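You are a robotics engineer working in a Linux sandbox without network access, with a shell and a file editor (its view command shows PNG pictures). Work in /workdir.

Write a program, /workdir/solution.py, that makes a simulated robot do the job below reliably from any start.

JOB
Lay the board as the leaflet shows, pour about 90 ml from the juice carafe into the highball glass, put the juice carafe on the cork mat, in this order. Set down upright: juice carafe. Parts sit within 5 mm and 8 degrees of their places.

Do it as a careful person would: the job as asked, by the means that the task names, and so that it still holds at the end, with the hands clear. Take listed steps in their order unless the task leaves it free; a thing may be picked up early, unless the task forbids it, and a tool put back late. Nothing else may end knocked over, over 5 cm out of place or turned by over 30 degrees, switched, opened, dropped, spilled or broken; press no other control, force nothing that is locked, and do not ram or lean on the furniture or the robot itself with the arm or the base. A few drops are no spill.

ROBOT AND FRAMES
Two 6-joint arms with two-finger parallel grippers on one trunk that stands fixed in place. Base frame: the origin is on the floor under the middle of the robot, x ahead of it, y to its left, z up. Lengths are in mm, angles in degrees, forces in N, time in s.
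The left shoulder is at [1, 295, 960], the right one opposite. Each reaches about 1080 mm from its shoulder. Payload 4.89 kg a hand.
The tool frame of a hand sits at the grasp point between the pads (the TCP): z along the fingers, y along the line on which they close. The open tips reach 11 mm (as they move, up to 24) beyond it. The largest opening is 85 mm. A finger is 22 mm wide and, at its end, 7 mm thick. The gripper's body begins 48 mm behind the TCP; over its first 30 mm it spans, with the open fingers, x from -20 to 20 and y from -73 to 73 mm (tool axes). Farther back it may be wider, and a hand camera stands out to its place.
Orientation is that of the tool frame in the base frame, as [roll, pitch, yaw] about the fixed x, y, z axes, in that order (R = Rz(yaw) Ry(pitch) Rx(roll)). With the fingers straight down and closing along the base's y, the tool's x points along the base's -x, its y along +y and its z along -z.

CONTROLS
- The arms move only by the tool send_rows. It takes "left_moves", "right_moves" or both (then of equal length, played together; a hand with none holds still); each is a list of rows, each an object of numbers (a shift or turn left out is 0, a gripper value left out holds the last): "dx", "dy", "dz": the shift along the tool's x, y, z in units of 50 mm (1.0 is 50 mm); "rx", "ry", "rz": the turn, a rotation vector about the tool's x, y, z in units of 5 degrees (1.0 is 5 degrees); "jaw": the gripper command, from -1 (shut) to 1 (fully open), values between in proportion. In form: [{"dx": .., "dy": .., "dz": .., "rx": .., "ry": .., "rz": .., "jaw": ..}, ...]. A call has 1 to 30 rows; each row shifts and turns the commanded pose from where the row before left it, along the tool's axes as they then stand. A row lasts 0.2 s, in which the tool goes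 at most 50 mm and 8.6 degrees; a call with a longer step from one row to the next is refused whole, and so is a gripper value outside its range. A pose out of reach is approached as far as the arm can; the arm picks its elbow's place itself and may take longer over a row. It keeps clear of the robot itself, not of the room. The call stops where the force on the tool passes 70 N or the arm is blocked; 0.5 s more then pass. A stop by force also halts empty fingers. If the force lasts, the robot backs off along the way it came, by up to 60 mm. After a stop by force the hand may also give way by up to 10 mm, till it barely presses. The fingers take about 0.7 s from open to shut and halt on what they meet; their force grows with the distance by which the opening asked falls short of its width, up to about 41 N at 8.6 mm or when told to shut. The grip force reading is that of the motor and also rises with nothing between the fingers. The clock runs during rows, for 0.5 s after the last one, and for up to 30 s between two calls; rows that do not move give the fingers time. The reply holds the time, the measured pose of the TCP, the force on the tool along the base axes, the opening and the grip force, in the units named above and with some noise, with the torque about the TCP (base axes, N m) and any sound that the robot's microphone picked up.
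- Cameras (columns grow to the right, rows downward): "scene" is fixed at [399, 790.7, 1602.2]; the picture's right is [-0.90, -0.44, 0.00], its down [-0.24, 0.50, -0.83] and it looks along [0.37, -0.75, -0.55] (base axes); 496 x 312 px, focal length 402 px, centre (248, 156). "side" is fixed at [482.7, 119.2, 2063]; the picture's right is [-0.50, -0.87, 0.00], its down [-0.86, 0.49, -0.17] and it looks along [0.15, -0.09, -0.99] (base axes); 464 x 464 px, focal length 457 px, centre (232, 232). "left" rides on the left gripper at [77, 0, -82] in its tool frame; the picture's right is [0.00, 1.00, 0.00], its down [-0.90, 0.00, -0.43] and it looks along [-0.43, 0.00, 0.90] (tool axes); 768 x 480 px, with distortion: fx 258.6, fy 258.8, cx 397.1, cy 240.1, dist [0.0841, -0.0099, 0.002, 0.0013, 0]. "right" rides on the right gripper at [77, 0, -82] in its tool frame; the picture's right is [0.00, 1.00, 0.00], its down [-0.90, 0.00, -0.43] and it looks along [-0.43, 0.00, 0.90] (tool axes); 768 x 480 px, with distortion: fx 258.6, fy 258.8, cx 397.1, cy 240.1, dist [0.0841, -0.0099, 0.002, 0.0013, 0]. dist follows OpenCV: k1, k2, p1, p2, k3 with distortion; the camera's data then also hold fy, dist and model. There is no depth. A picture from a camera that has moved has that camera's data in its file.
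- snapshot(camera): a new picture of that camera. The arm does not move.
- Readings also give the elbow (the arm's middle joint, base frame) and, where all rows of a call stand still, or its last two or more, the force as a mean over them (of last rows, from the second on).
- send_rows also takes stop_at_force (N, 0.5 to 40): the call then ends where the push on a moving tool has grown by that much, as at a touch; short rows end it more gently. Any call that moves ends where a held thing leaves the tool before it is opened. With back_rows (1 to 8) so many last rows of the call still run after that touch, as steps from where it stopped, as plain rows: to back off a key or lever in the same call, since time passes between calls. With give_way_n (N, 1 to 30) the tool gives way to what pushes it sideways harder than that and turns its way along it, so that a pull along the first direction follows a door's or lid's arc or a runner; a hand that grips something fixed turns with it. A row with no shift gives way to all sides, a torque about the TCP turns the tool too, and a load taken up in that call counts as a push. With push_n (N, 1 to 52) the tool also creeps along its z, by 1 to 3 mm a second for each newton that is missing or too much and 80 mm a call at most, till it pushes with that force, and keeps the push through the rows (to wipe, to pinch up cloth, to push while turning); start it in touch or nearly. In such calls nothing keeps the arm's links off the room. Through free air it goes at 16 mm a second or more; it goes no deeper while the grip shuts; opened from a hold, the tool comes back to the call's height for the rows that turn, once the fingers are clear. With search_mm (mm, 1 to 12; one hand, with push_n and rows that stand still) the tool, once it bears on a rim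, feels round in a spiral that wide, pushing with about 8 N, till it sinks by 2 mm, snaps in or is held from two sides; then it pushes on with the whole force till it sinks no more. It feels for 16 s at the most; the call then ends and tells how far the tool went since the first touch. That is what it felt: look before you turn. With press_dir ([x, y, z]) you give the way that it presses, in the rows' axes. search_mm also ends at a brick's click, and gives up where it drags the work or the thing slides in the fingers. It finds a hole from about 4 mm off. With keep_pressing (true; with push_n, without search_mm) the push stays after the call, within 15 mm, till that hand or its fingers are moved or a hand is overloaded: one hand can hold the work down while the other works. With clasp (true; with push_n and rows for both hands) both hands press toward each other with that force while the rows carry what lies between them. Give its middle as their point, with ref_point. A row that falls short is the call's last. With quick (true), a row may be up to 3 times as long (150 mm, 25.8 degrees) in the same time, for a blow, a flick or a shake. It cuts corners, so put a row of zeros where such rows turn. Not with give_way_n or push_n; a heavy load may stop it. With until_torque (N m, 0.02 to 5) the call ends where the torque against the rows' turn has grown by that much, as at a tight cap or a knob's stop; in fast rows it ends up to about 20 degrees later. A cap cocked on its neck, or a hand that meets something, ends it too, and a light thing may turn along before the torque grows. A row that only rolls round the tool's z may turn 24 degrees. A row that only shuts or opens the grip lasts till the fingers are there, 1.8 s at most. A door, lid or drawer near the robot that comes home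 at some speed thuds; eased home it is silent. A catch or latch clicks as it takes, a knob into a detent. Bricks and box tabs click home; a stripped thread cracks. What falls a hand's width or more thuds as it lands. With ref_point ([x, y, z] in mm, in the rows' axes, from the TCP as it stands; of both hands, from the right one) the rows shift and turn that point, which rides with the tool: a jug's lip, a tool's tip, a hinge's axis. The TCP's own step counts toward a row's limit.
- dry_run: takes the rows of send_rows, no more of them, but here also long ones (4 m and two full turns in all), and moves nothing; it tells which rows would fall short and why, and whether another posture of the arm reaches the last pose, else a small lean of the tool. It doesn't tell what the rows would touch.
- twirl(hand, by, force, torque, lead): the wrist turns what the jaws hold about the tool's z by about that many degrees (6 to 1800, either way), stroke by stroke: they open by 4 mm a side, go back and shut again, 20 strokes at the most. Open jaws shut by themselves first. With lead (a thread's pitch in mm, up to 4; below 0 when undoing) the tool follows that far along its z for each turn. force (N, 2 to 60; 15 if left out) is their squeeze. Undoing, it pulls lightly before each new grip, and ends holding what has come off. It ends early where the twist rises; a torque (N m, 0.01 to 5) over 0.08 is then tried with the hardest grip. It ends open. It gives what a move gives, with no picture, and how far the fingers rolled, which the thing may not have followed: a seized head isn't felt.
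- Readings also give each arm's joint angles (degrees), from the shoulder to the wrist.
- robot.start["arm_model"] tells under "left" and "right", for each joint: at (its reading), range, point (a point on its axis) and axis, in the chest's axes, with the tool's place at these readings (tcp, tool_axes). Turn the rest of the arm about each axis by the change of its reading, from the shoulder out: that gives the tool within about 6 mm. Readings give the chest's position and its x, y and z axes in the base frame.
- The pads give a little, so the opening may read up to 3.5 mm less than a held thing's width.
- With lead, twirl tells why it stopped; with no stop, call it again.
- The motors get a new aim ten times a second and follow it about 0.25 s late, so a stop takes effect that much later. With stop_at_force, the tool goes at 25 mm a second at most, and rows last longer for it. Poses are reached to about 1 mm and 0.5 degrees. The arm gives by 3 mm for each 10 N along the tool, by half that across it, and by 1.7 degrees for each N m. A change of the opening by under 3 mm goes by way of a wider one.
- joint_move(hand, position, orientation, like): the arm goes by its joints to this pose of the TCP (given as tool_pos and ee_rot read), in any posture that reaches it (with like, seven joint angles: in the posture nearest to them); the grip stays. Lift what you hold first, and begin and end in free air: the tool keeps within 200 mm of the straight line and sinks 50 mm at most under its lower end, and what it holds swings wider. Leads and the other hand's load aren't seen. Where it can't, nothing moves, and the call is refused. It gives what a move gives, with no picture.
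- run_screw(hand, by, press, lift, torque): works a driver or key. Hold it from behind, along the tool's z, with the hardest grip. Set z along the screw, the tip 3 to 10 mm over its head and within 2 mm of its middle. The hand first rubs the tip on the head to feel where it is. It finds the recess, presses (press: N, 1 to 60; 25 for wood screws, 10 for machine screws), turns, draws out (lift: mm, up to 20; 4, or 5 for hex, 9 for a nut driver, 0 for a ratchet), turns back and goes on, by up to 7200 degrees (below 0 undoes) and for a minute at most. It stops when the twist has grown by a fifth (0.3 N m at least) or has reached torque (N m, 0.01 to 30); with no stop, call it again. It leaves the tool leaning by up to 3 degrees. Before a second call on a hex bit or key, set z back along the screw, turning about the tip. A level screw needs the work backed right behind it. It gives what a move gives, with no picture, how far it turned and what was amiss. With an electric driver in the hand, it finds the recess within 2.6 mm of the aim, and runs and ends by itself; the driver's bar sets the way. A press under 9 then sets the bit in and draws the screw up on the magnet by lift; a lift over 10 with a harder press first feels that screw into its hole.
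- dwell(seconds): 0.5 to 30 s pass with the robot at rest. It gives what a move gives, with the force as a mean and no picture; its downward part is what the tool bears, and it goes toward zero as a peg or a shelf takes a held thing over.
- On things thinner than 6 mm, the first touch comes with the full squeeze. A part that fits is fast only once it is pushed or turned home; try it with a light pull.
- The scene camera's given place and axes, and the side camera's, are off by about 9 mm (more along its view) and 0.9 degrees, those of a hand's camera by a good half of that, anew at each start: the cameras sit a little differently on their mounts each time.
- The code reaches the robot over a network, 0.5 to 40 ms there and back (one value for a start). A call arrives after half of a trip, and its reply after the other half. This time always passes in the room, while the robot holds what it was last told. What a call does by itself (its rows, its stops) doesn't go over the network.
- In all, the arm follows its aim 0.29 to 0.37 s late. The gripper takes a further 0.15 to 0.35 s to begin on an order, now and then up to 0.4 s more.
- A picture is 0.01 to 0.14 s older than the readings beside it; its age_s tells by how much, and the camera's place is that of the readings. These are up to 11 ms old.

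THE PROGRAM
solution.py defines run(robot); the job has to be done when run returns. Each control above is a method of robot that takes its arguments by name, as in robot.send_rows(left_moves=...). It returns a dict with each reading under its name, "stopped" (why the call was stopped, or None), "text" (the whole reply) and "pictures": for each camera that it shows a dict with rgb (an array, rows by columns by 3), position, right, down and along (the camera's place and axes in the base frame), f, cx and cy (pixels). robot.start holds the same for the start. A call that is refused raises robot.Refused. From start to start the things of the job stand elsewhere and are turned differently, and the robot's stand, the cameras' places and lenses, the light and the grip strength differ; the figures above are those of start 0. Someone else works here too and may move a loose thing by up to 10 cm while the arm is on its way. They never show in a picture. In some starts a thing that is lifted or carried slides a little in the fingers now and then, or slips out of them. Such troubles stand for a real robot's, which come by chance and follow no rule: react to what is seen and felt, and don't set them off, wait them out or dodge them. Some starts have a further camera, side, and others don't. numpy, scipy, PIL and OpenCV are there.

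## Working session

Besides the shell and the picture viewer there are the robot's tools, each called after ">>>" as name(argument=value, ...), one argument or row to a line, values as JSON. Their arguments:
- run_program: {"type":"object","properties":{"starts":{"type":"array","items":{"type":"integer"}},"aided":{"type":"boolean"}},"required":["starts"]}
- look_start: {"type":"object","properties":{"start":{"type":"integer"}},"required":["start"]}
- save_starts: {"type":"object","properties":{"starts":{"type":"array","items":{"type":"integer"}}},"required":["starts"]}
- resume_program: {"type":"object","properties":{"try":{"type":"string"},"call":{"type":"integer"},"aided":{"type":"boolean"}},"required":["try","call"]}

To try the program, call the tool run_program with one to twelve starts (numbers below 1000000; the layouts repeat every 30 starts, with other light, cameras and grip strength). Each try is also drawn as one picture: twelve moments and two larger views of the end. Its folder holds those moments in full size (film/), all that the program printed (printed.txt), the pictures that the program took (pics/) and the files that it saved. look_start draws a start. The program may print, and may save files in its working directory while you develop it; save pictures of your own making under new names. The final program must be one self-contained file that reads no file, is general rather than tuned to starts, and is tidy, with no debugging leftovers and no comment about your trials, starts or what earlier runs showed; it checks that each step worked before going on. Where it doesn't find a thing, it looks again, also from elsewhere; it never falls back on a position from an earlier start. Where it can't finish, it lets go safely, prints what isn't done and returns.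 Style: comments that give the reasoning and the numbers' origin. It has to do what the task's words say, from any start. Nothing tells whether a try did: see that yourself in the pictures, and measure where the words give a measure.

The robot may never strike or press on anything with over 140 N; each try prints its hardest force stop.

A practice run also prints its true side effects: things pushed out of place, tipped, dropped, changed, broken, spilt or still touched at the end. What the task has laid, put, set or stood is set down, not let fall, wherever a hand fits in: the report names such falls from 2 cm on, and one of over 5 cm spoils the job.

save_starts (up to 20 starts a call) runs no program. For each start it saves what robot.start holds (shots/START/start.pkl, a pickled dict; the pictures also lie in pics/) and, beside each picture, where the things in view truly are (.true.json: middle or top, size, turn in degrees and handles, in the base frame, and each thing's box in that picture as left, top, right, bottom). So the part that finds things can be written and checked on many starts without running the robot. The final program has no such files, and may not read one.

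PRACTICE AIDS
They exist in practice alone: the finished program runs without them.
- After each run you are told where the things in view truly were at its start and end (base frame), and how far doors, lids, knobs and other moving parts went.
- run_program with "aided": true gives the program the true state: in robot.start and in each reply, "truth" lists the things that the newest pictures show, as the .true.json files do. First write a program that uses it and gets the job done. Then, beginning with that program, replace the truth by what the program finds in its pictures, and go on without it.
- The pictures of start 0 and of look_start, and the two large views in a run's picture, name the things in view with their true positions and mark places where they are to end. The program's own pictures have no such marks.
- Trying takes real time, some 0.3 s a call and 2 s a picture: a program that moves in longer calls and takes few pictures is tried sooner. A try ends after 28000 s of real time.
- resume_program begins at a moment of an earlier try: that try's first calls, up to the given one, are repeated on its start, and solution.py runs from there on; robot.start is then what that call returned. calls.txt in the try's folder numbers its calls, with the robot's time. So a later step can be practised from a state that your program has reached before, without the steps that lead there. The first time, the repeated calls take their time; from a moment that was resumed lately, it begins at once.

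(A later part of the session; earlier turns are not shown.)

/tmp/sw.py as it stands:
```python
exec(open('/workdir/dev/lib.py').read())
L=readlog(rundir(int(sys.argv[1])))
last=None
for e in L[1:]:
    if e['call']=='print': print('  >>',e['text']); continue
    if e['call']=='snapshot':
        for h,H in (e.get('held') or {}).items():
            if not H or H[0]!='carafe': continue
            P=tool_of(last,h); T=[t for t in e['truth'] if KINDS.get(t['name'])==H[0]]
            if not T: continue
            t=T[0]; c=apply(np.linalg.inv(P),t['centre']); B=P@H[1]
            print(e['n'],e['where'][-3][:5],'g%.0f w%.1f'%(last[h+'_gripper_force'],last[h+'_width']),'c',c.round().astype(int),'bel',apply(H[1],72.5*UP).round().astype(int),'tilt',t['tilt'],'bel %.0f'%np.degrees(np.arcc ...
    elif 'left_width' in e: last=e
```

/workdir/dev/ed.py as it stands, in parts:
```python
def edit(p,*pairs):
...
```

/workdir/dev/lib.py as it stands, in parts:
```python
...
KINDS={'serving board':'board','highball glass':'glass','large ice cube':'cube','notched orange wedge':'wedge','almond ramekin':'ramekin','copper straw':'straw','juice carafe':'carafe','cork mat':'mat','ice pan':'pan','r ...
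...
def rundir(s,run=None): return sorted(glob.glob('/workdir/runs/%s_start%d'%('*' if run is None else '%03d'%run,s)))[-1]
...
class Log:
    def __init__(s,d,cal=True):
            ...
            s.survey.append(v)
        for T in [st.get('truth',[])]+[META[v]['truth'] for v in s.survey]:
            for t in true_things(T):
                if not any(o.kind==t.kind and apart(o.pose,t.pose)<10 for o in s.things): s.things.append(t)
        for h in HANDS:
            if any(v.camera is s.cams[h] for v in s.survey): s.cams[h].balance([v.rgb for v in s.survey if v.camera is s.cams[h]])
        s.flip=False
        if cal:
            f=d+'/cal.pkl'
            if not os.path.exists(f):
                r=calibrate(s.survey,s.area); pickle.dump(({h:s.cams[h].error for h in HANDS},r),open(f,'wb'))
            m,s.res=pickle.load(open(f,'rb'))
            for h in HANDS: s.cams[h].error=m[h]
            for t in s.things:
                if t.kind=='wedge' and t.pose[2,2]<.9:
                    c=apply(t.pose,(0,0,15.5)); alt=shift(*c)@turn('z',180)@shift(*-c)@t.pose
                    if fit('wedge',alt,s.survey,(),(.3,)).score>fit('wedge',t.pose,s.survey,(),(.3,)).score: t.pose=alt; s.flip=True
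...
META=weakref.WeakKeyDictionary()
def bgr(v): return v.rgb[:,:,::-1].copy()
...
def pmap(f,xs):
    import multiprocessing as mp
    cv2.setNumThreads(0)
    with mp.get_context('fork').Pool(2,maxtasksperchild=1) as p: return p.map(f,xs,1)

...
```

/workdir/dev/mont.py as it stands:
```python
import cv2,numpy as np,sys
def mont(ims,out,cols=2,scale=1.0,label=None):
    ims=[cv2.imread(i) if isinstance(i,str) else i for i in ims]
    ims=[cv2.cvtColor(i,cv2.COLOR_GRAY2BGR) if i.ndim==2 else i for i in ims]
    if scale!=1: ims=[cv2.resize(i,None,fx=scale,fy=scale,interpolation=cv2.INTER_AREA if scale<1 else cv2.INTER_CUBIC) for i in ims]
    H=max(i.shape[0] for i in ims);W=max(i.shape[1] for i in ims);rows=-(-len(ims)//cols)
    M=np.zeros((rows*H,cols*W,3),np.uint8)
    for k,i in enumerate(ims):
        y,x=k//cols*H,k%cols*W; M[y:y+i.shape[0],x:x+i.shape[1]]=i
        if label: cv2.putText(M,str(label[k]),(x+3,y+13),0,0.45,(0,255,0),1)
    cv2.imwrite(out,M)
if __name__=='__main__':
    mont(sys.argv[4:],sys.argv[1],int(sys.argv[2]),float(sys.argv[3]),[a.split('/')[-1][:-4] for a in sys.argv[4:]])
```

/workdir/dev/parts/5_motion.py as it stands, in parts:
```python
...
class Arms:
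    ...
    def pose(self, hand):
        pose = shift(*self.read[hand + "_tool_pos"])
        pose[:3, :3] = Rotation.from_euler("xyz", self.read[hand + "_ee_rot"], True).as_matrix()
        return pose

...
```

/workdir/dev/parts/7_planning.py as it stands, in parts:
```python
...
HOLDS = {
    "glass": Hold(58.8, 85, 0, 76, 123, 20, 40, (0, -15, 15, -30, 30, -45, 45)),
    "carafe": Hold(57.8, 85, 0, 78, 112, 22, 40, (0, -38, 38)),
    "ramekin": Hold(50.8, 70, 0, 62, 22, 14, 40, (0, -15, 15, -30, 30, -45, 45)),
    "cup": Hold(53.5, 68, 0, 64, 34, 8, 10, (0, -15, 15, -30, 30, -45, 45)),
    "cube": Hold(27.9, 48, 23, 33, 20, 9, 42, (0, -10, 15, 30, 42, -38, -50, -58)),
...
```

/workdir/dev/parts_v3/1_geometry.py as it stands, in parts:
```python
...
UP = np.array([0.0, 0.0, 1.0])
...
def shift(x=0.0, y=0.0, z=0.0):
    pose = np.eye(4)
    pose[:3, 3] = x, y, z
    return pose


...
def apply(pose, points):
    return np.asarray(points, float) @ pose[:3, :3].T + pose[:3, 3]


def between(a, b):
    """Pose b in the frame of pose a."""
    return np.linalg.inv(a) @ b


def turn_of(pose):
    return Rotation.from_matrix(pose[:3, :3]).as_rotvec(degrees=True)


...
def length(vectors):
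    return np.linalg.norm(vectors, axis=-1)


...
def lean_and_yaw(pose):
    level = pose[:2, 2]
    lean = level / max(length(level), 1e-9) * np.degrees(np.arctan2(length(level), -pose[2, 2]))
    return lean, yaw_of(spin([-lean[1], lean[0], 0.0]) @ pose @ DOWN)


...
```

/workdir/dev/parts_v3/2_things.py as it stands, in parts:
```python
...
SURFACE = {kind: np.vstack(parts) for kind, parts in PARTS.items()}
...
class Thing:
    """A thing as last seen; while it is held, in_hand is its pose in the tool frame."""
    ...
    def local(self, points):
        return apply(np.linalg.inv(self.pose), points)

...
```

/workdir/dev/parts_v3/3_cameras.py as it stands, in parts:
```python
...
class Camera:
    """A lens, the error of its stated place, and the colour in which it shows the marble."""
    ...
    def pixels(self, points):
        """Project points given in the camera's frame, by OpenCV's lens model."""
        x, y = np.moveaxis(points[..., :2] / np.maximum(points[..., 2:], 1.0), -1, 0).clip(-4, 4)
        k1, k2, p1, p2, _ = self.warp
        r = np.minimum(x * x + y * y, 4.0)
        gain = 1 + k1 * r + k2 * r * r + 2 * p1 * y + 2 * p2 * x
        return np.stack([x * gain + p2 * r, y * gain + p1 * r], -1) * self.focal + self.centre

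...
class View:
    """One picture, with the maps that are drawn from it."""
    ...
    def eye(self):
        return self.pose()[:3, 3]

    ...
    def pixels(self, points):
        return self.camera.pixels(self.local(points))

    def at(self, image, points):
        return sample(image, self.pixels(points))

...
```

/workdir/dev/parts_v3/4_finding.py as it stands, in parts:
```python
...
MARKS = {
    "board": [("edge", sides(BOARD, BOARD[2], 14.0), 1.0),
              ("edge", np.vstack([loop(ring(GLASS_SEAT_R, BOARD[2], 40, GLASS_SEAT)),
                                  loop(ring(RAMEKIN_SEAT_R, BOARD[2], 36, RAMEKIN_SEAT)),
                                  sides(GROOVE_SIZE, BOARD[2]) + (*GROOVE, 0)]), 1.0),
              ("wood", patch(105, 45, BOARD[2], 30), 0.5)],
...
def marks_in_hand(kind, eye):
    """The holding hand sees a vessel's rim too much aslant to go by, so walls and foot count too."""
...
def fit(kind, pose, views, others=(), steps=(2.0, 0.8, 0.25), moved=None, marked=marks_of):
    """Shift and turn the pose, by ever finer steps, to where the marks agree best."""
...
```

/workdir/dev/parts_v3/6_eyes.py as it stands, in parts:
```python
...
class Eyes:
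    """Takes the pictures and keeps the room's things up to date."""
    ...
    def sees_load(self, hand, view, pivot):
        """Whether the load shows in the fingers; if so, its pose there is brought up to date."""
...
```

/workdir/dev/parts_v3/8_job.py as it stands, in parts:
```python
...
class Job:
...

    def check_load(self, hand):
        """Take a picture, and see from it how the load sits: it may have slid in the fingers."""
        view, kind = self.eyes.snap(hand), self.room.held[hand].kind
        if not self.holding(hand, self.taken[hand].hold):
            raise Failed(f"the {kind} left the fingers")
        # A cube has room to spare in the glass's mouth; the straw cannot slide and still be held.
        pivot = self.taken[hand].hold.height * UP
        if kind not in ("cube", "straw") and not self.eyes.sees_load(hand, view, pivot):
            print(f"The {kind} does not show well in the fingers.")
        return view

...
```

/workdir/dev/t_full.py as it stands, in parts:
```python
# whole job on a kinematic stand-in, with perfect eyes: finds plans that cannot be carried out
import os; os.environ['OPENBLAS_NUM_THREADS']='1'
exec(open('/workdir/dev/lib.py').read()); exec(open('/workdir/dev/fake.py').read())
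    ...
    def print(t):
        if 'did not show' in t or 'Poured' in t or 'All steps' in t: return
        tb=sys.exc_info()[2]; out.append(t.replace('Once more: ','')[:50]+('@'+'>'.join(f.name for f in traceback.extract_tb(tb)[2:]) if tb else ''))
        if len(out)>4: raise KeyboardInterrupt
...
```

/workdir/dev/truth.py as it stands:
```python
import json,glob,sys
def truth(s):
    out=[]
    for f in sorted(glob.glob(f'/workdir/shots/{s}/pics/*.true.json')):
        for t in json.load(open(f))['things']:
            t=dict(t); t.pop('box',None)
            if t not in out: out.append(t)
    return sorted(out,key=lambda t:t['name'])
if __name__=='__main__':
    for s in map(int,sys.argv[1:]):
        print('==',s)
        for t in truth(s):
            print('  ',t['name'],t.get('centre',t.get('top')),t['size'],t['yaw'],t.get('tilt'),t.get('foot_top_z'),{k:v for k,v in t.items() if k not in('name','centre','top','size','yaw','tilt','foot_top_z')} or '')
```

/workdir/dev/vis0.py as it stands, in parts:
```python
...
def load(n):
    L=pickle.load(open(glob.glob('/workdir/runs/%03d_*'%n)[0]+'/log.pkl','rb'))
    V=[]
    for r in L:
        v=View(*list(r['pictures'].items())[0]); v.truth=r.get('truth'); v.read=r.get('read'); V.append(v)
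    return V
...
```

```bash
cd /workdir; cp dev/final_v3.py solution.py; python3 /tmp/sw.py 382; python3 dev/t_inhand2.py "[(48,382),(48,381),(48,361)]"; ls runs/*/log.pkl | wc -l; cat dev/parts/3_cameras.py | sed -n '/^class View/,/^def /p'
```

```text
  >> Once more: the glass did not show where it had been.
  >> Once more: the straw did not show where it had been.
248 carry g21 w57.4 c [24  0 31] bel [24  0 31] tilt 0 bel 0 az0 dyaw0
  >> The carafe does not show well in the fingers.
252 gauge g21 w57.4 c [25  0 31] bel [24  0 31] tilt 0 bel 0 az0 dyaw0
  >> The carafe does not show well in the fingers.
256 gauge g21 w57.4 c [25  0 31] bel [24  0 31] tilt 0 bel 0 az0 dyaw0
  >> The carafe does not show well in the fingers.
260 gauge g21 w57.4 c [24 -1 31] bel [24  0 31] tilt 0 bel 0 az0 dyaw0
  >> The carafe does not show well in the fingers.
264 pour g21 w57.4 c [25  0 31] bel [24  0 31] tilt 52 bel 52 az0 dyaw0
274 gauge g20 w57.4 c [25  0 31] bel [32  0 47] tilt 7 bel 0 az0 dyaw0
278 gauge g20 w57.4 c [25  0 31] bel [44  0 59] tilt 1 bel 0 az0 dyaw0
  >> The carafe does not show well in the fingers.
282 gauge g21 w57.4 c [25  0 31] bel [44  0 59] tilt 1 bel 0 az0 dyaw0
286 gauge g20 w57.4 c [25  0 31] bel [58  0 76] tilt 1 bel 0 az0 dyaw0
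290 gauge g21 w57.4 c [25  0 31] bel [53  0 91] tilt 27 bel 0 az0 dyaw0
  >> Poured 24 ml.
294 carry g20 w57.4 c [25  0 31] bel [ 36   0 100] tilt 60 bel 0 az0 dyaw0
  >> Once more: the carafe did not show where it had been.
  >> Giving up: the carafe was not found.
  >> Not done: 90 ml of juice into the glass; the carafe onto the cork mat.
8_start382 0.0/0.0/0.00+0.00 0.0/-0.0/0.00+0.00 0.0/0.0/0.00+0.00 0.0/0.0/0.00+0.00 -0.0/-0.0/0.00+0.00 -0.0/-0.0/0.00+0.00 0.0/0.0/0.00+0.00 0.0/0.0/0.00+0.00 0.0/0.0/0.00+0.00 -0.0/-0.0/0.00+0.00 0.0/0.0/0.00+0.00
8_start381 0.5/0.2/0.41+0.02 0.5/0.2/0.41+0.02 0.4/0.2/0.42+0.02 0.5/0.2/0.43+0.02 0.3/-0.3/0.42+0.02 0.5/0.2/0.42+0.01 0.4/0.2/0.42+0.01 0.4/0.0/0.44+0.01
8_start361 -0.4/1.0/0.12+0.29 -0.2/1.8/0.17+0.31 0.0/1.3/0.11+0.23 0.1/2.0/0.17+0.30 -0.4/0.7/0.16+0.27 -0.1/1.7/0.23+0.27 -0.0/1.4/0.14+0.18
133
class View:
    """One picture, with the maps that are drawn from it."""

    def __init__(self, camera, picture, tool=None, opening=WIDE_OPEN, load=None):
        self.camera, self.rgb = camera, picture["rgb"]
        # A hand camera's stated place strays by some 2 mm from the tool's measured pose.
        self.stated = stated_pose(picture) if tool is None else tool @ camera.on_tool
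        self.opening, self.loads = opening, [Thing(load.kind, tool @ load.in_hand)] if load else []

    def pose(self):
        return self.stated @ self.camera.mount()

    def eye(self):
        return self.pose()[:3, 3]

    def local(self, points):
        return apply(np.linalg.inv(self.pose()), points)

    def pixels(self, points):
        return self.camera.pixels(self.local(points))

    def at(self, image, points):
        return sample(image, self.pixels(points))

    def grain(self, points):
        """Millimetres of a level surface to the pixel."""
        away = self.eye() - points
        return length(away) ** 2 / np.maximum(away[..., 2], 1.0) / self.camera.focal[0]

    @cached_property
    def free(self):
        return self.camera.past_fingers(self.opening)

    @cached_property
    def tones(self):
        """Brightness, red over green, and green over blue, as logarithms, the marble's being 0."""
        red, green, blue = cv2.split(np.float32(np.log(self.rgb + 8.0) - self.camera.white))
        return (red + green + blue) / 3, blur(red - green, 0.8), blur(green - blue, 0.8)

    @cached_property
    def marble(self):
        bright, red, _ = self.tones
        return np.float32((bright > -0.55) & (np.abs(red) < 0.13)) * self.free

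    @cached_property
    def edges(self):
        return edge_field(np.dstack(self.tones))

    @cached_property
    def colours(self):
        tones = np.dstack(self.tones)
        maps = {name: cv2.inRange(tones, *zip(*ranges)) for name, ranges in COLOURS.items()}
        # Peel and pulp are far warmer than marble or wood; pith, and pulp in glare, only a little.
        maps["fruit"] = np.uint8(255 * np.clip((tones[..., 1] + tones[..., 2] - 0.24) / 0.38, 0, 1))
        # Ice shows only by thin dark lines, where its edges mirror the dark room.
        bright = blur(self.tones[0], 0.6)
        ground = cv2.morphologyEx(bright, cv2.MORPH_CLOSE, disc(3))
        darker = np.clip((ground - bright - 0.035) / 0.12, 0, 1)
        maps["streaks"] = np.uint8(255 * darker * (ground > -0.9))
        # In dim light the copper is as dark as wood, but for a bright line along it.
        shine = bright - cv2.morphologyEx(bright, cv2.MORPH_OPEN, disc(6))
        maps["copper"][(shine > 0.3) & (tones[..., 1] > 0.12) & (tones[..., 2] > 0.14)] = 255
        return maps

    def shows(self, points, things, beyond=0.0):
        """Which of the points neither the gripper, its load nor one of the things hides."""
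        shown = self.at(self.free, points) > 0.99
        for thing in (*self.loads, *things):
            shown[shown] = ~thing.hides(points[shown], self.eye(), beyond)
        return shown

    def forget(self):
        """Drop the maps, after the camera has been calibrated."""
        self.__dict__ = {key: vars(self)[key] for key in ("camera", "rgb", "stated", "opening", "loads")}

    def of_load(self):
        """The same picture, for looking at the load instead of past it."""
        view = copy(self)
        view.loads = []
        return view


def veins(view, plane):
```

View /workdir/v/show.png

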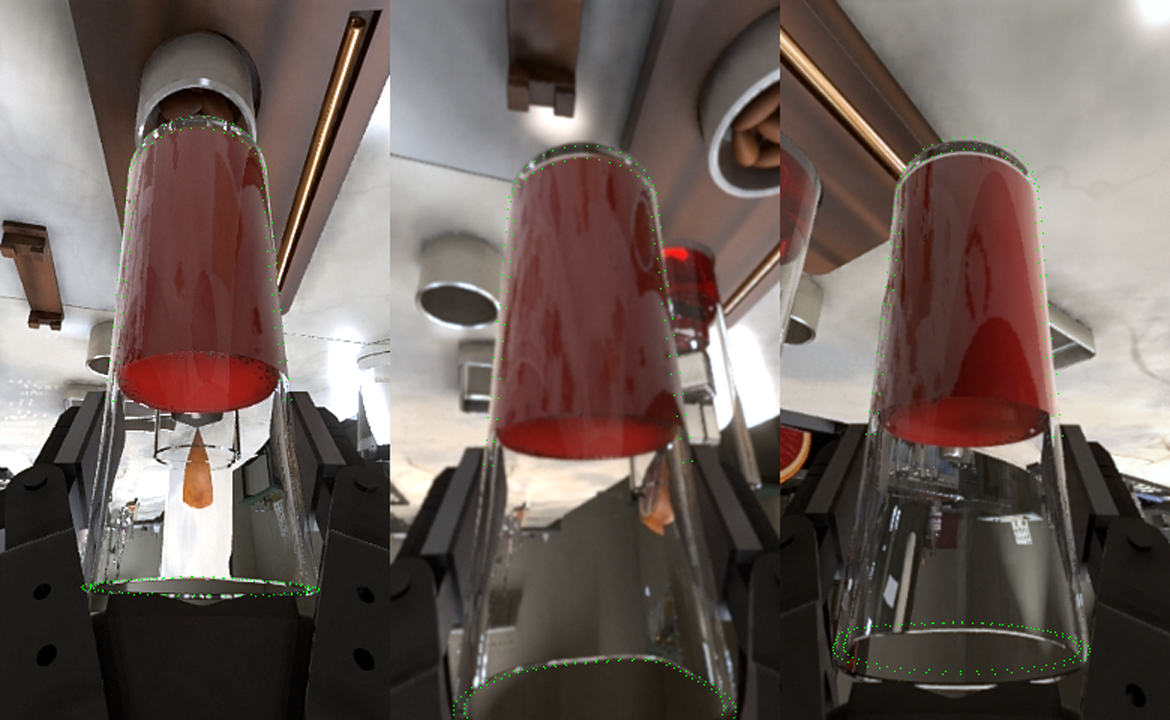

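```bash
cd /workdir; sed -n '/def past_fingers/,/^class /p' dev/parts/3_cameras.py; sed -n 1,76p dev/parts/4_finding.py; grep -n "COLOURS" -A8 dev/parts/3_cameras.py | head -30; grep -n "HOLDS = " -B6 -A22 dev/parts/7_planning.py
```

```text
    def past_fingers(self, opening):
        """1 for the pixels that the gripper does not hide."""
        if self.on_tool is None:
            return np.ones(self.shape, np.float32)
        eye = self.on_tool @ self.mount()
        coarse = np.dstack(np.meshgrid(*[np.arange(1.5, n, 4) for n in self.shape[::-1]]))
        rays = self.rays(coarse) @ eye[:3, :3].T
        tip, pad = tip_reach(opening), opening / 2
        hidden = np.zeros(coarse.shape[:2], bool)
        for x in (-12, -6, 0, 6, 12):       # slices through finger, linkage and body
            hit = eye[:3, 3] + rays * ((x - eye[0, 3]) / np.minimum(rays[..., :1], -1e-3))
            out, back = np.abs(hit[..., 1]) - pad, tip - hit[..., 2]
            hidden |= (back > 3) & (out > -1) & (out < 14)
            hidden |= ((back > 37) & (out > (40 - back) * pad / 45)
                       & (out < 33 + (back - 43) * max(32 - pad, 0) / 38))
            hidden |= (back > tip + 46) & (out < 20)
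        free = cv2.resize(np.float32(~hidden), self.shape[::-1]) > 0.99
        return cv2.erode(np.float32(free), disc(2), borderValue=0)


class View:


# ---------------------------------------------------------------- finding things in pictures
# A thing is known by its marks: (feature, points in its frame, weight). The feature is a colour,
# or "edge", whose points come in pairs: the ends of short pieces of line.

Sighting = namedtuple("Sighting", "score seen pose")


def line(a, b, piece=6.0):
    points = np.linspace(a, b, max(int(length(np.subtract(a, b)) / piece), 1) + 1)
    return np.stack([points[:-1], points[1:]], 1)


def loop(points):
    return np.stack([points, np.roll(points, -1, 0)], 1)


def sides(size, z, corner=0.0, piece=6.0):
    """The straight parts of a level rectangle with rounded corners."""
    x, y = size[0] / 2, size[1] / 2
    return np.vstack([line((corner - x, k * y, z), (x - corner, k * y, z), piece) for k in (-1, 1)]
                     + [line((k * x, corner - y, z), (k * x, y - corner, z), piece) for k in (-1, 1)])


def patch(half_x, half_y, z, step):
    return level_grid((-half_x, -half_y), (half_x, half_y), z, step).reshape(-1, 3)


def rim(kind, inset):
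    points = ring(ROUND[kind][0] - inset, ROUND[kind][1], 60)
    if kind == "carafe":        # the spout rises from the circle over some 30 degrees a side
        off = np.abs(np.degrees(np.arctan2(points[:, 1], points[:, 0])))
        points[:, :2] *= 1 + np.interp(off, (0, 10, 20, 30, 40), (8.2, 5.9, 2.7, 1, 0))[:, None] / 28
    return loop(points)


def on_leaflet(a, b):
    """A line on the sheet, between points given across it and up its slope."""
    return apply(turn("y", LEAFLET_LEAN), line((0, *a), (0, *b), 14.0))


MARKS = {
    "board": [("edge", sides(BOARD, BOARD[2], 14.0), 1.0),
              ("edge", np.vstack([loop(ring(GLASS_SEAT_R, BOARD[2], 40, GLASS_SEAT)),
                                  loop(ring(RAMEKIN_SEAT_R, BOARD[2], 36, RAMEKIN_SEAT)),
                                  sides(GROOVE_SIZE, BOARD[2]) + (*GROOVE, 0)]), 1.0),
              ("wood", patch(105, 45, BOARD[2], 30), 0.5)],
    "mat": [("edge", sides(MAT, MAT[2], 3.0), 1.0), ("cork", patch(40, 40, MAT[2], 20), 0.7)],
    "glass": [("edge", np.vstack([rim("glass", 0.3), rim("glass", 2.3)]), 1.0),
              ("juice", ring(9, 24, 8), 0.3), ("juice", ring(9, 85, 8), -0.2)],
    "carafe": [("edge", np.vstack([rim("carafe", 0.3), rim("carafe", 2.3)]), 1.0),
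               ("juice", ring(16, 85, 8), 0.3)],
    "tumbler": [("edge", rim("tumbler", 0.3), 1.0)],
    "ramekin": [("edge", rim("ramekin", 3.3), 1.0), ("china", ring(24.7, 34, 24), 0.3),
                ("almond", ring(8, 22, 12), 0.5)],
    "cup": [("edge", np.vstack([rim("cup", 0.2), rim("cup", 2.6)]), 1.0), ("steel", ring(20, 40, 16), 0.1)],
    "pan": [("edge", sides(np.subtract(PAN, 3), PAN[2], 12.0), 1.0),
            ("wood", patch(60, 60, PAN[2], 30), -0.5)],
    "straw": [("edge", sides((STRAW_LENGTH, 2 * STRAW_R), 0.0)[:-2], 1.0),
              ("copper", patch(88, 0, 0.0, 4), 0.6)],
    "rest": [("edge", sides(REST, 4.0), 1.0), ("wood", patch(54, 9, 6.0, 6), 1.0)],
    "leaflet": [("edge", on_leaflet((-205, 0), (205, 0)), 1.0),
                ("edge", on_leaflet((-200, 143), (200, 143)), 1.0),
                ("wood", on_leaflet((-190, 64), (-110, 64))[:, 0], 1.0),
                ("edge", np.vstack([on_leaflet((y, 10), (y, 200)) for y in (-210, -101, 0, 101, 210)]), 2.0)],
    # These two look different from each side; their marks here serve only to come upon them.
    "wedge": [("peel", ring(5, 20, 6), 1.0), ("juice", ring(5, 20, 6), 0.7)],
    "cube": [("streaks", patch(12, 12, 17.0, 3), 1.0), ("streaks", ring(30, 17.0), -1.5)],
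}
SYMMETRY = {"board": 360, "mat": 90, "pan": 90, "straw": 180, "rest": 180, "leaflet": 360,
            "carafe": 360, "wedge": 360, "cube": 90}       # the others look alike at any turn
WALLS = {"glass": (29.7,), "carafe": (28.1, 25.8), "ramekin": (25.9,)}      # radii that show as lines
SEE_THROUGH = {"cube": 200.0}     # things this far behind the ice would be taken for its lines


6:COLOURS = {
7-    "wood": ((-1.7, -0.35), (0.09, 0.48), (-0.08, 0.26)),
8-    "cork": ((-0.95, -0.15), (0.18, 0.34), (0.26, 0.44)),
9-    "juice": ((-3.0, 0.0), (0.36, 9.0), (-0.3, 0.17)),
10-    "peel": ((-2.2, 0.2), (0.33, 1.2), (0.52, 9.0)),
11-    "almond": ((-2.2, -0.6), (0.3, 0.6), (0.18, 0.52)),
12-    "copper": ((-0.5, 0.6), (0.09, 0.32), (0.1, 0.36)),
13-    "china": ((-0.35, 0.4), (-0.08, 0.08), (-0.1, 0.08)),
14-    "steel": ((-2.0, -0.3), (-0.12, 0.16), (-0.15, 0.18)),
--
162:        maps = {name: cv2.inRange(tones, *zip(*ranges)) for name, ranges in COLOURS.items()}
163-        # Peel and pulp are far warmer than marble or wood; pith, and pulp in glare, only a little.
164-        maps["fruit"] = np.uint8(255 * np.clip((tones[..., 1] + tones[..., 2] - 0.24) / 0.38, 0, 1))
165-        # Ice shows only by thin dark lines, where its edges mirror the dark room.
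166-        bright = blur(self.tones[0], 0.6)
167-        ground = cv2.morphologyEx(bright, cv2.MORPH_CLOSE, disc(3))
168-        darker = np.clip((ground - bright - 0.035) / 0.12, 0, 1)
169-        maps["streaks"] = np.uint8(255 * darker * (ground > -0.9))
170-        # In dim light the copper is as dark as wood, but for a bright line along it.
4-
5-# width: what the fingers read on the thing; before, squeeze, after: the openings asked on the way
6-# in, to hold (about 5 N for each mm short) and to let go; height: where the pads take it; below:
7-# how far under that they may reach; lift: what takes it clear of the board, the pan or a rim;
8-# roll: how it is set aside. An upturned wedge falls on its side once it is rolled by 45 degrees.
9-Hold = namedtuple("Hold", "width before squeeze after height below lift tilts roll", defaults=[0])
10:HOLDS = {
11-    "glass": Hold(58.8, 85, 0, 76, 123, 20, 40, (0, -15, 15, -30, 30, -45, 45)),
12-    "carafe": Hold(57.8, 85, 0, 78, 112, 22, 40, (0, -38, 38)),
13-    "ramekin": Hold(50.8, 70, 0, 62, 22, 14, 40, (0, -15, 15, -30, 30, -45, 45)),
14-    "cup": Hold(53.5, 68, 0, 64, 34, 8, 10, (0, -15, 15, -30, 30, -45, 45)),
15-    "cube": Hold(27.9, 48, 23, 33, 20, 9, 42, (0, -10, 15, 30, 42, -38, -50, -58)),
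16-    "wedge": Hold(21.9, 38, 16.5, 32, 28.5, 8.5, 40, (0, -15, 15, -30, 30, -40, 40)),
17-    "lying wedge": Hold(55.0, 66, 52.8, 65, 2.0, 1.5, 55, (0, -12, 12), WEDGE_LYING),
18-    "upturned wedge": Hold(56.5, 70, 52.8, 68, 0, 12, 45, (-28, 28, -40, 40, -52, 52), 100),
19-    "straw": Hold(7.6, 22, 3, 16, 0, 6.5, 40, (0, -10, 10, -20, 20)),
20-    "lying straw": Hold(7.6, 24, 3, 16, 0, 3.2, 40, (0, -8, 8)),
21-}
22-SHUT = Hold(0, 0, 0, 0, 0, 0, 0, (0, -18, 18, -35, 35, -50, 50))       # for pushing with the fingertips
23-STAND_OFF = 70.0                 # from here the camera sees the thing past the fingertips
24-CAMERA_ON_TOOL = (77.0, 0.0, -82.0)
25-TIGHT = 2.0                      # a plan that costs more is worth a detour
26-Grip = namedtuple("Grip", "hold pose cost")     # the tool's pose in the thing's frame
27-Plan = namedtuple("Plan", "cost hand grip symmetry goal")
28-
29-
30-def posture(kind, pose):
31-    """The name of the hold that suits a thing in this pose."""
32-    if kind == "straw" and abs(pose[2, 3] - COUNTER - STRAW_ON_REST) > 0.5:
```

```bash
cd /workdir; cat > /tmp/m.py <<'E'
exec(open('/workdir/dev/lib.py').read())
ims=[]
for s,n in ((382,252),(381,None),(361,None)):
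    G=Log(rundir(s,48))
    v=G.by[n] if n else [v for v in G.views if 'gauge' in META[v]['where']][0]
    M=META[v]; H=M['held'][M['name']]; B=M['tool']@H[1]
    im=bgr(v); im[v.free<.5]=im[v.free<.5]//2+np.uint8([90,0,0])
    print(s,lean_and_yaw(np.linalg.inv(H[1])),v.at(v.free,apply(B,MARKS['carafe'][0][1])).sum())
    ims.append(im[:,270:530])
cv2.imwrite('v/show.png',np.hstack(ims))
E
python3 /tmp/m.py; for f in runs/*/log.pkl; do echo $f; done | cut -d/ -f2 | tr '\n' ' '
```

```text
382 (array([38.,  0.]), np.float64(0.0)) 0.0
381 (array([ 32.91, -19.  ]), np.float64(-29.999999999999996)) 84.0
361 (array([20.14, 32.23]), np.float64(58.00000000000001)) 62.3125
003_start0 005_start0 006_start2 007_start23 008_start18 009_start18 010_start18 011_start30 011_start31 011_start32 011_start33 012_start60 012_start61 012_start62 012_start63 012_start64 012_start65 012_start66 012_start67 012_start71 012_start73 012_start76 012_start81 013_start60 013_start61 013_start62 013_start63 014_start60 015_start61 015_start63 015_start64 015_start66 015_start67 015_start73 016_start68 016_start69 016_start70 016_start72 016_start74 016_start75 016_start77 016_start78 016_start79 016_start80 016_start82 016_start83 017_start101 017_start106 017_start111 017_start84 017_start85 017_start86 017_start87 017_start88 017_start89 017_start90 017_start92 017_start95 018_start114 018_start115 018_start116 018_start120 018_start123 018_start124 018_start126 018_start127 018_start133 018_start136 018_start139 018_start143 021_start242 021_start244 021_start246 021_start251 021_start253 021_start256 021_start259 021_start263 021_start264 021_start265 021_start266 021_start267 022_start270 022_start271 022_start273 022_start276 022_start278 022_start289 022_start293 022_start297 023_start300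 023_start302 023_start305 023_start307 023_start309 023_start310 023_start312 023_start314 024_start315 024_start316 024_start317 024_start318 024_start319 024_start320 025_start315 025_start317 025_start319 025_start320 029_start345 029_start351 029_start355 038_start357 039_start127 039_start305 039_start351 039_start355 039_start75 039_start78 041_start133 041_start263 041_start344 041_start351 041_start355 041_start357 041_start75 043_start361 043_start364 046_start12 046_start342 046_start372 048_start361 048_start381 048_start382 
```

View /workdir/v/show.png

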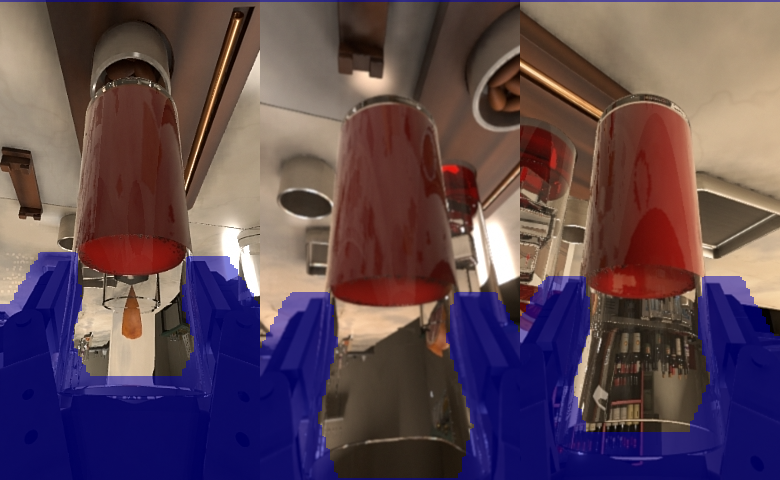

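```bash
cd /workdir; mkdir -p /tmp/ih; cat > dev/mk_inhand.py <<'E'
import os; os.environ['OPENBLAS_NUM_THREADS']='1'
exec(open('/workdir/dev/lib.py').read())
NAMES={v:k for k,v in KINDS.items()}
def one(d):
    f='/tmp/ih/'+d.split('/')[-1]+'.pkl'
    if os.path.exists(f): return 0
    try: G=Log(d)
    except Exception as e: return repr(e)
    out=[]; first={}
    for v in G.views:
        M=META[v]; h=M['name']; H=(M['held'] or {}).get(h)
        if not H: first.pop(h,None); continue
        if H[0] not in('carafe','glass','ramekin','wedge'): continue
        first.setdefault(h,H[1])
        T=[t for t in M['truth'] if t['name']==NAMES[H[0]]]
        if not T or 'check_load' not in M['where']: continue
        out.append(dict(run=d.split('/')[-1],n=M['n'],kind=H[0],first=first[h],belief=H[1],tool=M['tool'],truth=T[0],where=M['where'],
            cam=vars(v.camera).copy(),stated=v.stated,opening=v.opening,png=cv2.imencode('.jpg',v.rgb,[cv2.IMWRITE_JPEG_QUALITY,99,cv2.IMWRITE_JPEG_SAMPLING_FACTOR,cv2.IMWRITE_JPEG_SAMPLING_FACTOR_444])[1]))
    pickle.dump(out,open(f,'wb')); return len(out)
D=[os.path.dirname(f) for f in sorted(glob.glob('/workdir/runs/*/log.pkl'))]
D=[d for d in D if int(d.split('/')[-1][:3])>=17]
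print(len(D),sum(os.path.exists(d+'/cal.pkl') for d in D))
print(pmap(one,D))
E
time python3 dev/mk_inhand.py; du -sh /tmp/ih; sed -n '/^class Camera/,/def past_fingers/p' dev/parts/3_cameras.py
```

```text
87 75
[12, 0, 14, 2, 6, 2, 13, 12, 12, 12, 14, 15, 16, 14, 12, 12, 14, 14, 15, 14, 12, 15, 13, 14, 17, 17, 19, 16, 17, 17, 2, 21, 19, 17, 16, 17, 2, 37, 18, 18, 2, 2, 17, 25, 2, 2, 7, 2, 2, 2, 5, 4, 2, 2, 2, 2, 2, 2, 7, 4, 7, 4, 17, 38, 28, 16, 16, 16, 24, 6, 30, 29, 17, 17, 28, 16, 17, 17, 16, 16, 17, 0, 0, 0, 17, 18, 18]
227M	/tmp/ih
class Camera:
    """A lens, the error of its stated place, and the colour in which it shows the marble."""

    def __init__(self, picture, tool=None):
        self.shape = picture["rgb"].shape[:2]
        self.focal = np.array([picture["f"], picture.get("fy", picture["f"])])
        self.centre = np.array([picture["cx"], picture["cy"]]) - 0.5    # stated from pixel corners
        self.warp = np.array(picture.get("dist", np.zeros(5)), float)
        self.on_tool = None if tool is None else between(tool, stated_pose(picture))
        self.error = np.zeros(6)
        self.balance([picture["rgb"]])

    def balance(self, pictures):
        """The marble is the brightest large surface; the very brightest pixels mirror lamps."""
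        logs = np.log(np.concatenate([rgb[::4, ::4].reshape(-1, 3) for rgb in pictures]) + 8.0)
        order = np.argsort(logs.sum(1))
        self.white = np.median(logs[order[int(0.65 * len(order)):int(0.92 * len(order))]], 0)

    def mount(self):
        return shift(*self.error[:3]) @ spin(self.error[3:])

    def pixels(self, points):
        """Project points given in the camera's frame, by OpenCV's lens model."""
        x, y = np.moveaxis(points[..., :2] / np.maximum(points[..., 2:], 1.0), -1, 0).clip(-4, 4)
        k1, k2, p1, p2, _ = self.warp
        r = np.minimum(x * x + y * y, 4.0)
        gain = 1 + k1 * r + k2 * r * r + 2 * p1 * y + 2 * p2 * x
        return np.stack([x * gain + p2 * r, y * gain + p1 * r], -1) * self.focal + self.centre

    def rays(self, pixels):
        flat = ((pixels - self.centre) / self.focal).reshape(-1, 1, 2)
        ideal = cv2.undistortPointsIter(flat, np.eye(3), self.warp, None, None, (3, 20, 1e-7))
        return np.c_[ideal[:, 0], np.ones(len(flat))].reshape(pixels.shape[:-1] + (3,))

    def past_fingers(self, opening):
real	1m43.009s
user	2m58.180s
sys	0m19.140s
```

```bash
cd /workdir; cat > dev/t_inhand3.py <<'E'
import os; os.environ['OPENBLAS_NUM_THREADS']='1'
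exec(open('/workdir/dev/lib.py').read())
from types import SimpleNamespace as NS
MID={'carafe':72.5,'glass':72.,'ramekin':17.,'wedge':15.5}
def view_of(r):
    cam=Camera.__new__(Camera); cam.__dict__=r['cam']
    return View(cam,dict(rgb=cv2.imdecode(r['png'],1)),r['tool'],r['opening'],Thing(r['kind'],None,r['first']))
def records(kinds,per=4):
    R=[]
    for f in sorted(glob.glob('/tmp/ih/*.pkl')):
        L=pickle.load(open(f,'rb'))
        for k in kinds:
            I=[i for i,r in enumerate(L) if r['kind']==k]
            if len(I)>per and per: I=[I[j] for j in np.linspace(0,len(I)-1,per+(len(I)>12)*4).round().astype(int)]
            if I: R.append((f,I))
    return R
def one(a):
    L=pickle.load(open(a[0],'rb')); out=[]
    for i in a[1]:
        r=L[i]; k=r['kind']; v=view_of(r); t=Thing(k,None,r['first'].copy())
        E=NS(room=NS(held={'h':t}),arms=NS(pose=lambda h:r['tool']))
        S=[]; f0=fit
        def spy(*a,**kw):
            s=f0(*a,**kw); S.append((a[4],s)); return s
        globals()['fit']=spy; t0=time.time()
        ok=Eyes.sees_load(E,'h',v,HOLDS[k].height*UP)
        globals()['fit']=f0; dt=time.time()-t0
        c=apply(np.linalg.inv(r['tool']),r['truth']['centre'])
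        e=lambda P:length(apply(P,MID[k]*UP)-c)
        rough=[(s.score,e(between(r['tool'],s.pose))) for st,s in S if st==(1.2,)]
        fine=max(s.score for st,s in S if len(st)==2)
        out.append((r['run'],r['n'],k,r['where'][-3][:5],ok,e(r['first']),e(t.in_hand),length(turn_of(between(r['first'],t.in_hand))),fine,max([0]+[s for s,d in rough if d<5]),max([0]+[s for s,d in rough if d>9]),dt))
    return out
if __name__=='__main__':
    if len(sys.argv)>3: exec(open(sys.argv[3]).read())
    R=[x for o in pmap(one,records(sys.argv[1].split(','),int(sys.argv[2]))) for x in o]
    for k in sys.argv[1].split(','):
        A=np.array([r[4:] for r in R if r[2]==k],float); q=lambda x:np.percentile(x,(0,2,10,50,90,98,100))
        print(k,len(A),'unseen',(A[:,0]==0).sum(),'moved>4',(A[:,1]>4).sum(),'false swings',((A[:,1]<2.5)&(A[:,3]>1)).sum(),'t %.1f'%A[:,7].mean())
        print(' err',q(A[:,2]),'\n score',q(A[:,4]),'\n margin',q(A[:,5]-A[:,6]),'\n false',q(A[:,6]))
    for r in R:
        if not r[4] or r[6]>3.5 or r[9]-r[10]<0.03 or (r[5]<2.5 and r[7]>1): print('%s %d %s %s ok%d moved %.1f err %.1f swing %.1f fine %.2f true %.2f false %.2f'%r[:11])
E
time python3 dev/t_inhand3.py carafe 4
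```

```text
carafe 253 unseen 3 moved>4 4 false swings 6 t 1.1
 err [ 0.12  0.33  0.57  1.08  2.37  3.57 21.57] 
 score [0.   0.29 0.35 0.42 0.5  0.53 0.56] 
 margin [-0.01  0.05  0.07  0.11  0.17  0.21  0.24] 
 false [0.12 0.14 0.16 0.2  0.26 0.29 0.3 ]
021_start253 275 carafe carry ok1 moved 1.1 err 3.6 swing 0.0 fine 0.43 true 0.29 false 0.30
021_start256 306 carafe lower ok1 moved 0.5 err 3.9 swing 0.0 fine 0.47 true 0.34 false 0.20
029_start355 314 carafe carry ok1 moved 0.7 err 4.1 swing 0.0 fine 0.39 true 0.30 false 0.16
038_start357 216 carafe gauge ok1 moved 1.7 err 2.5 swing 2.6 fine 0.40 true 0.33 false 0.18
039_start351 298 carafe carry ok1 moved 3.7 err 6.6 swing 2.8 fine 0.40 true 0.32 false 0.21
039_start75 328 carafe gauge ok1 moved 2.3 err 0.9 swing 2.7 fine 0.31 true 0.23 false 0.12
041_start133 286 carafe carry ok1 moved 1.5 err 1.2 swing 0.0 fine 0.33 true 0.24 false 0.26
041_start344 263 carafe carry ok1 moved 1.4 err 1.5 swing 0.0 fine 0.30 true 0.19 false 0.19
041_start344 307 carafe gauge ok1 moved 1.8 err 0.6 swing 3.4 fine 0.41 true 0.30 false 0.16
041_start344 319 carafe gauge ok1 moved 1.9 err 0.7 swing 3.6 fine 0.40 true 0.29 false 0.17
048_start361 285 carafe gauge ok1 moved 1.3 err 9.5 swing 4.6 fine 0.34 true 0.27 false 0.27
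048_start382 248 carafe carry ok0 moved 0.3 err 0.3 swing 0.0 fine 0.00 true 0.29 false 0.22
048_start382 260 carafe gauge ok0 moved 0.6 err 0.6 swing 0.0 fine 0.00 true 0.27 false 0.21
048_start382 282 carafe gauge ok0 moved 0.9 err 0.9 swing 0.0 fine 0.00 true 0.27 false 0.14
048_start382 294 carafe carry ok1 moved 0.6 err 21.6 swing 8.2 fine 0.22 true 0.29 false 0.19
real	2m19.550s
user	4m24.515s
sys	0m4.082s
```

```bash
cd /workdir; python3 - <<'E'
import sys; sys.path.insert(0,'dev'); from ed import edit
edit('3',('''        self.opening, self.loads = opening, [Thing(load.kind, tool @ load.in_hand)] if load else []
''','''        self.opening, self.loads = opening, [Thing(load.kind, tool @ load.in_hand)] if load else []
'''),
('''
    def of_load(self):
        """The same picture, for looking at the load instead of past it."""
        view = copy(self)
        view.loads = []
        return view
''','''

class LoadView(View):
    """A hand's picture, for looking at its load instead of past it."""

    def __init__(self, view):
        vars(self).update(vars(view))

    def shows(self, points, things, beyond=0.0):
        """What stands out on the camera's side of the fingers, 11 mm from their middle, is before them."""
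        before = apply(self.camera.on_tool, self.local(points))[..., 0] > 11
        return (self.at(self.free, points) > 0.99) | before & (self.at(1 - self.free, points) > 0)
'''))
edit('4',('''    outline = apply(pose, MARKS[kind][0][1])
    views = [view for view in views if view.at(view.free, outline).any()]
''','''    outline = apply(pose, MARKS[kind][0][1] if marked is marks_of else SURFACE[kind])
    views = [view for view in views if view.at(view.free, outline).any()]
'''))
edit('6',('[view.of_load()]','[LoadView(view)]'))
edit('8',('self.check_load(hand).of_load()','self.check_load(hand)'))
E
grep -n "of_load\|copy" dev/parts/*; time python3 dev/t_inhand3.py carafe 4
```

```text
dev/parts/1_geometry.py:14:from copy import copy
dev/parts/3_cameras.py:242:            camera.error = error.copy()
dev/parts/5_motion.py:117:        self.joint_low = {hand: JOINT_LOW.copy() for hand in HANDS}
carafe 253 unseen 0 moved>4 4 false swings 6 t 1.2
 err [0.12 0.33 0.57 1.08 2.33 3.85 9.54] 
 score [0.23 0.3  0.35 0.42 0.5  0.53 0.56] 
 margin [-0.01  0.03  0.06  0.1   0.17  0.2   0.24] 
 false [0.12 0.15 0.17 0.22 0.27 0.29 0.31]
018_start139 247 carafe carry ok1 moved 1.3 err 1.2 swing 0.0 fine 0.32 true 0.28 false 0.26
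018_start139 265 carafe gauge ok1 moved 1.0 err 1.3 swing 0.0 fine 0.34 true 0.29 false 0.26
021_start253 275 carafe carry ok1 moved 1.1 err 0.8 swing 0.0 fine 0.42 true 0.31 false 0.30
021_start256 306 carafe lower ok1 moved 0.5 err 3.9 swing 0.0 fine 0.47 true 0.34 false 0.23
029_start355 278 carafe gauge ok1 moved 7.1 err 2.4 swing 10.1 fine 0.30 true 0.24 false 0.22
029_start355 314 carafe carry ok1 moved 0.7 err 4.1 swing 0.0 fine 0.39 true 0.30 false 0.19
039_start75 328 carafe gauge ok1 moved 2.3 err 0.9 swing 2.7 fine 0.31 true 0.23 false 0.15
041_start133 286 carafe carry ok1 moved 1.5 err 1.2 swing 0.0 fine 0.32 true 0.24 false 0.25
041_start344 307 carafe gauge ok1 moved 1.8 err 0.6 swing 3.4 fine 0.41 true 0.30 false 0.17
041_start344 319 carafe gauge ok1 moved 1.9 err 0.7 swing 3.6 fine 0.40 true 0.29 false 0.19
043_start361 245 carafe gauge ok1 moved 1.4 err 5.5 swing 0.0 fine 0.33 true 0.26 false 0.20
048_start361 285 carafe gauge ok1 moved 1.3 err 9.5 swing 4.6 fine 0.34 true 0.27 false 0.27
048_start382 248 carafe carry ok1 moved 0.3 err 6.9 swing 11.9 fine 0.30 true 0.29 false 0.21
048_start382 282 carafe gauge ok1 moved 0.9 err 5.1 swing 8.3 fine 0.26 true 0.27 false 0.15
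real	2m29.700s
user	4m47.277s
sys	0m4.219s
```

```bash
cd /workdir; cat > /tmp/land.py <<'E'
__name__='x'
exec(open('/workdir/dev/t_inhand3.py').read())
ims=[]
for run,n in eval(sys.argv[1]):
    r=[r for r in pickle.load(open(f'/tmp/ih/{run}.pkl','rb')) if r['n']==n][0]
    v=LoadView(view_of(r)); B=r['tool']@r['first']
    mv=lambda pose,by: pose@shift(*by)
    s=fit('carafe',B,[v],(),(.8,.4,.2),mv,marks_in_hand); s0=fit('carafe',B,[v],(),(.05,),mv,marks_in_hand)
    print(run,n,'%.2f -> %.2f'%(s0.score,s.score),between(B,s.pose)[:3,3],'true off',apply(np.linalg.inv(B),r['truth']['centre'])-72.5*UP)
    im=np.uint8(np.clip(bgr(v)/np.exp(v.camera.white[::-1])*210,0,255)); k=2.
    im=cv2.resize(im,None,fx=k,fy=k,interpolation=cv2.INTER_CUBIC)
    for f,pts,_ in marks_in_hand('carafe',apply(np.linalg.inv(B),v.eye())):
        P=apply(s.pose,pts.mean(1) if f=='edge' else pts); P=P[v.shows(P,())]
        for q in (v.pixels(P)+.5)*k-.5: cv2.circle(im,tuple(q.round().astype(int).tolist()),1,(0,255,0),-1)
    ims.append(im[100:,590:1010])
cv2.imwrite('v/show.png',np.hstack(ims))
E
python3 /tmp/land.py "[('048_start382',248),('048_start382',282),('048_start361',285),('043_start361',245)]"
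```

```text
048_start382 248 0.23 -> 0.24 [ 1.6 -0.4 -3. ] true off [-0.15  0.3  -0.09]
048_start382 282 0.23 -> 0.23 [-0.4  0.  -0. ] true off [-0.53 -0.32 -0.69]
048_start361 285 0.11 -> 0.36 [ 0.6 -0.8  1.8] true off [ 0.22 -0.05  1.31]
043_start361 245 0.11 -> 0.38 [-1.4 -1.4  1.4] true off [-0.92 -1.    0.41]
```

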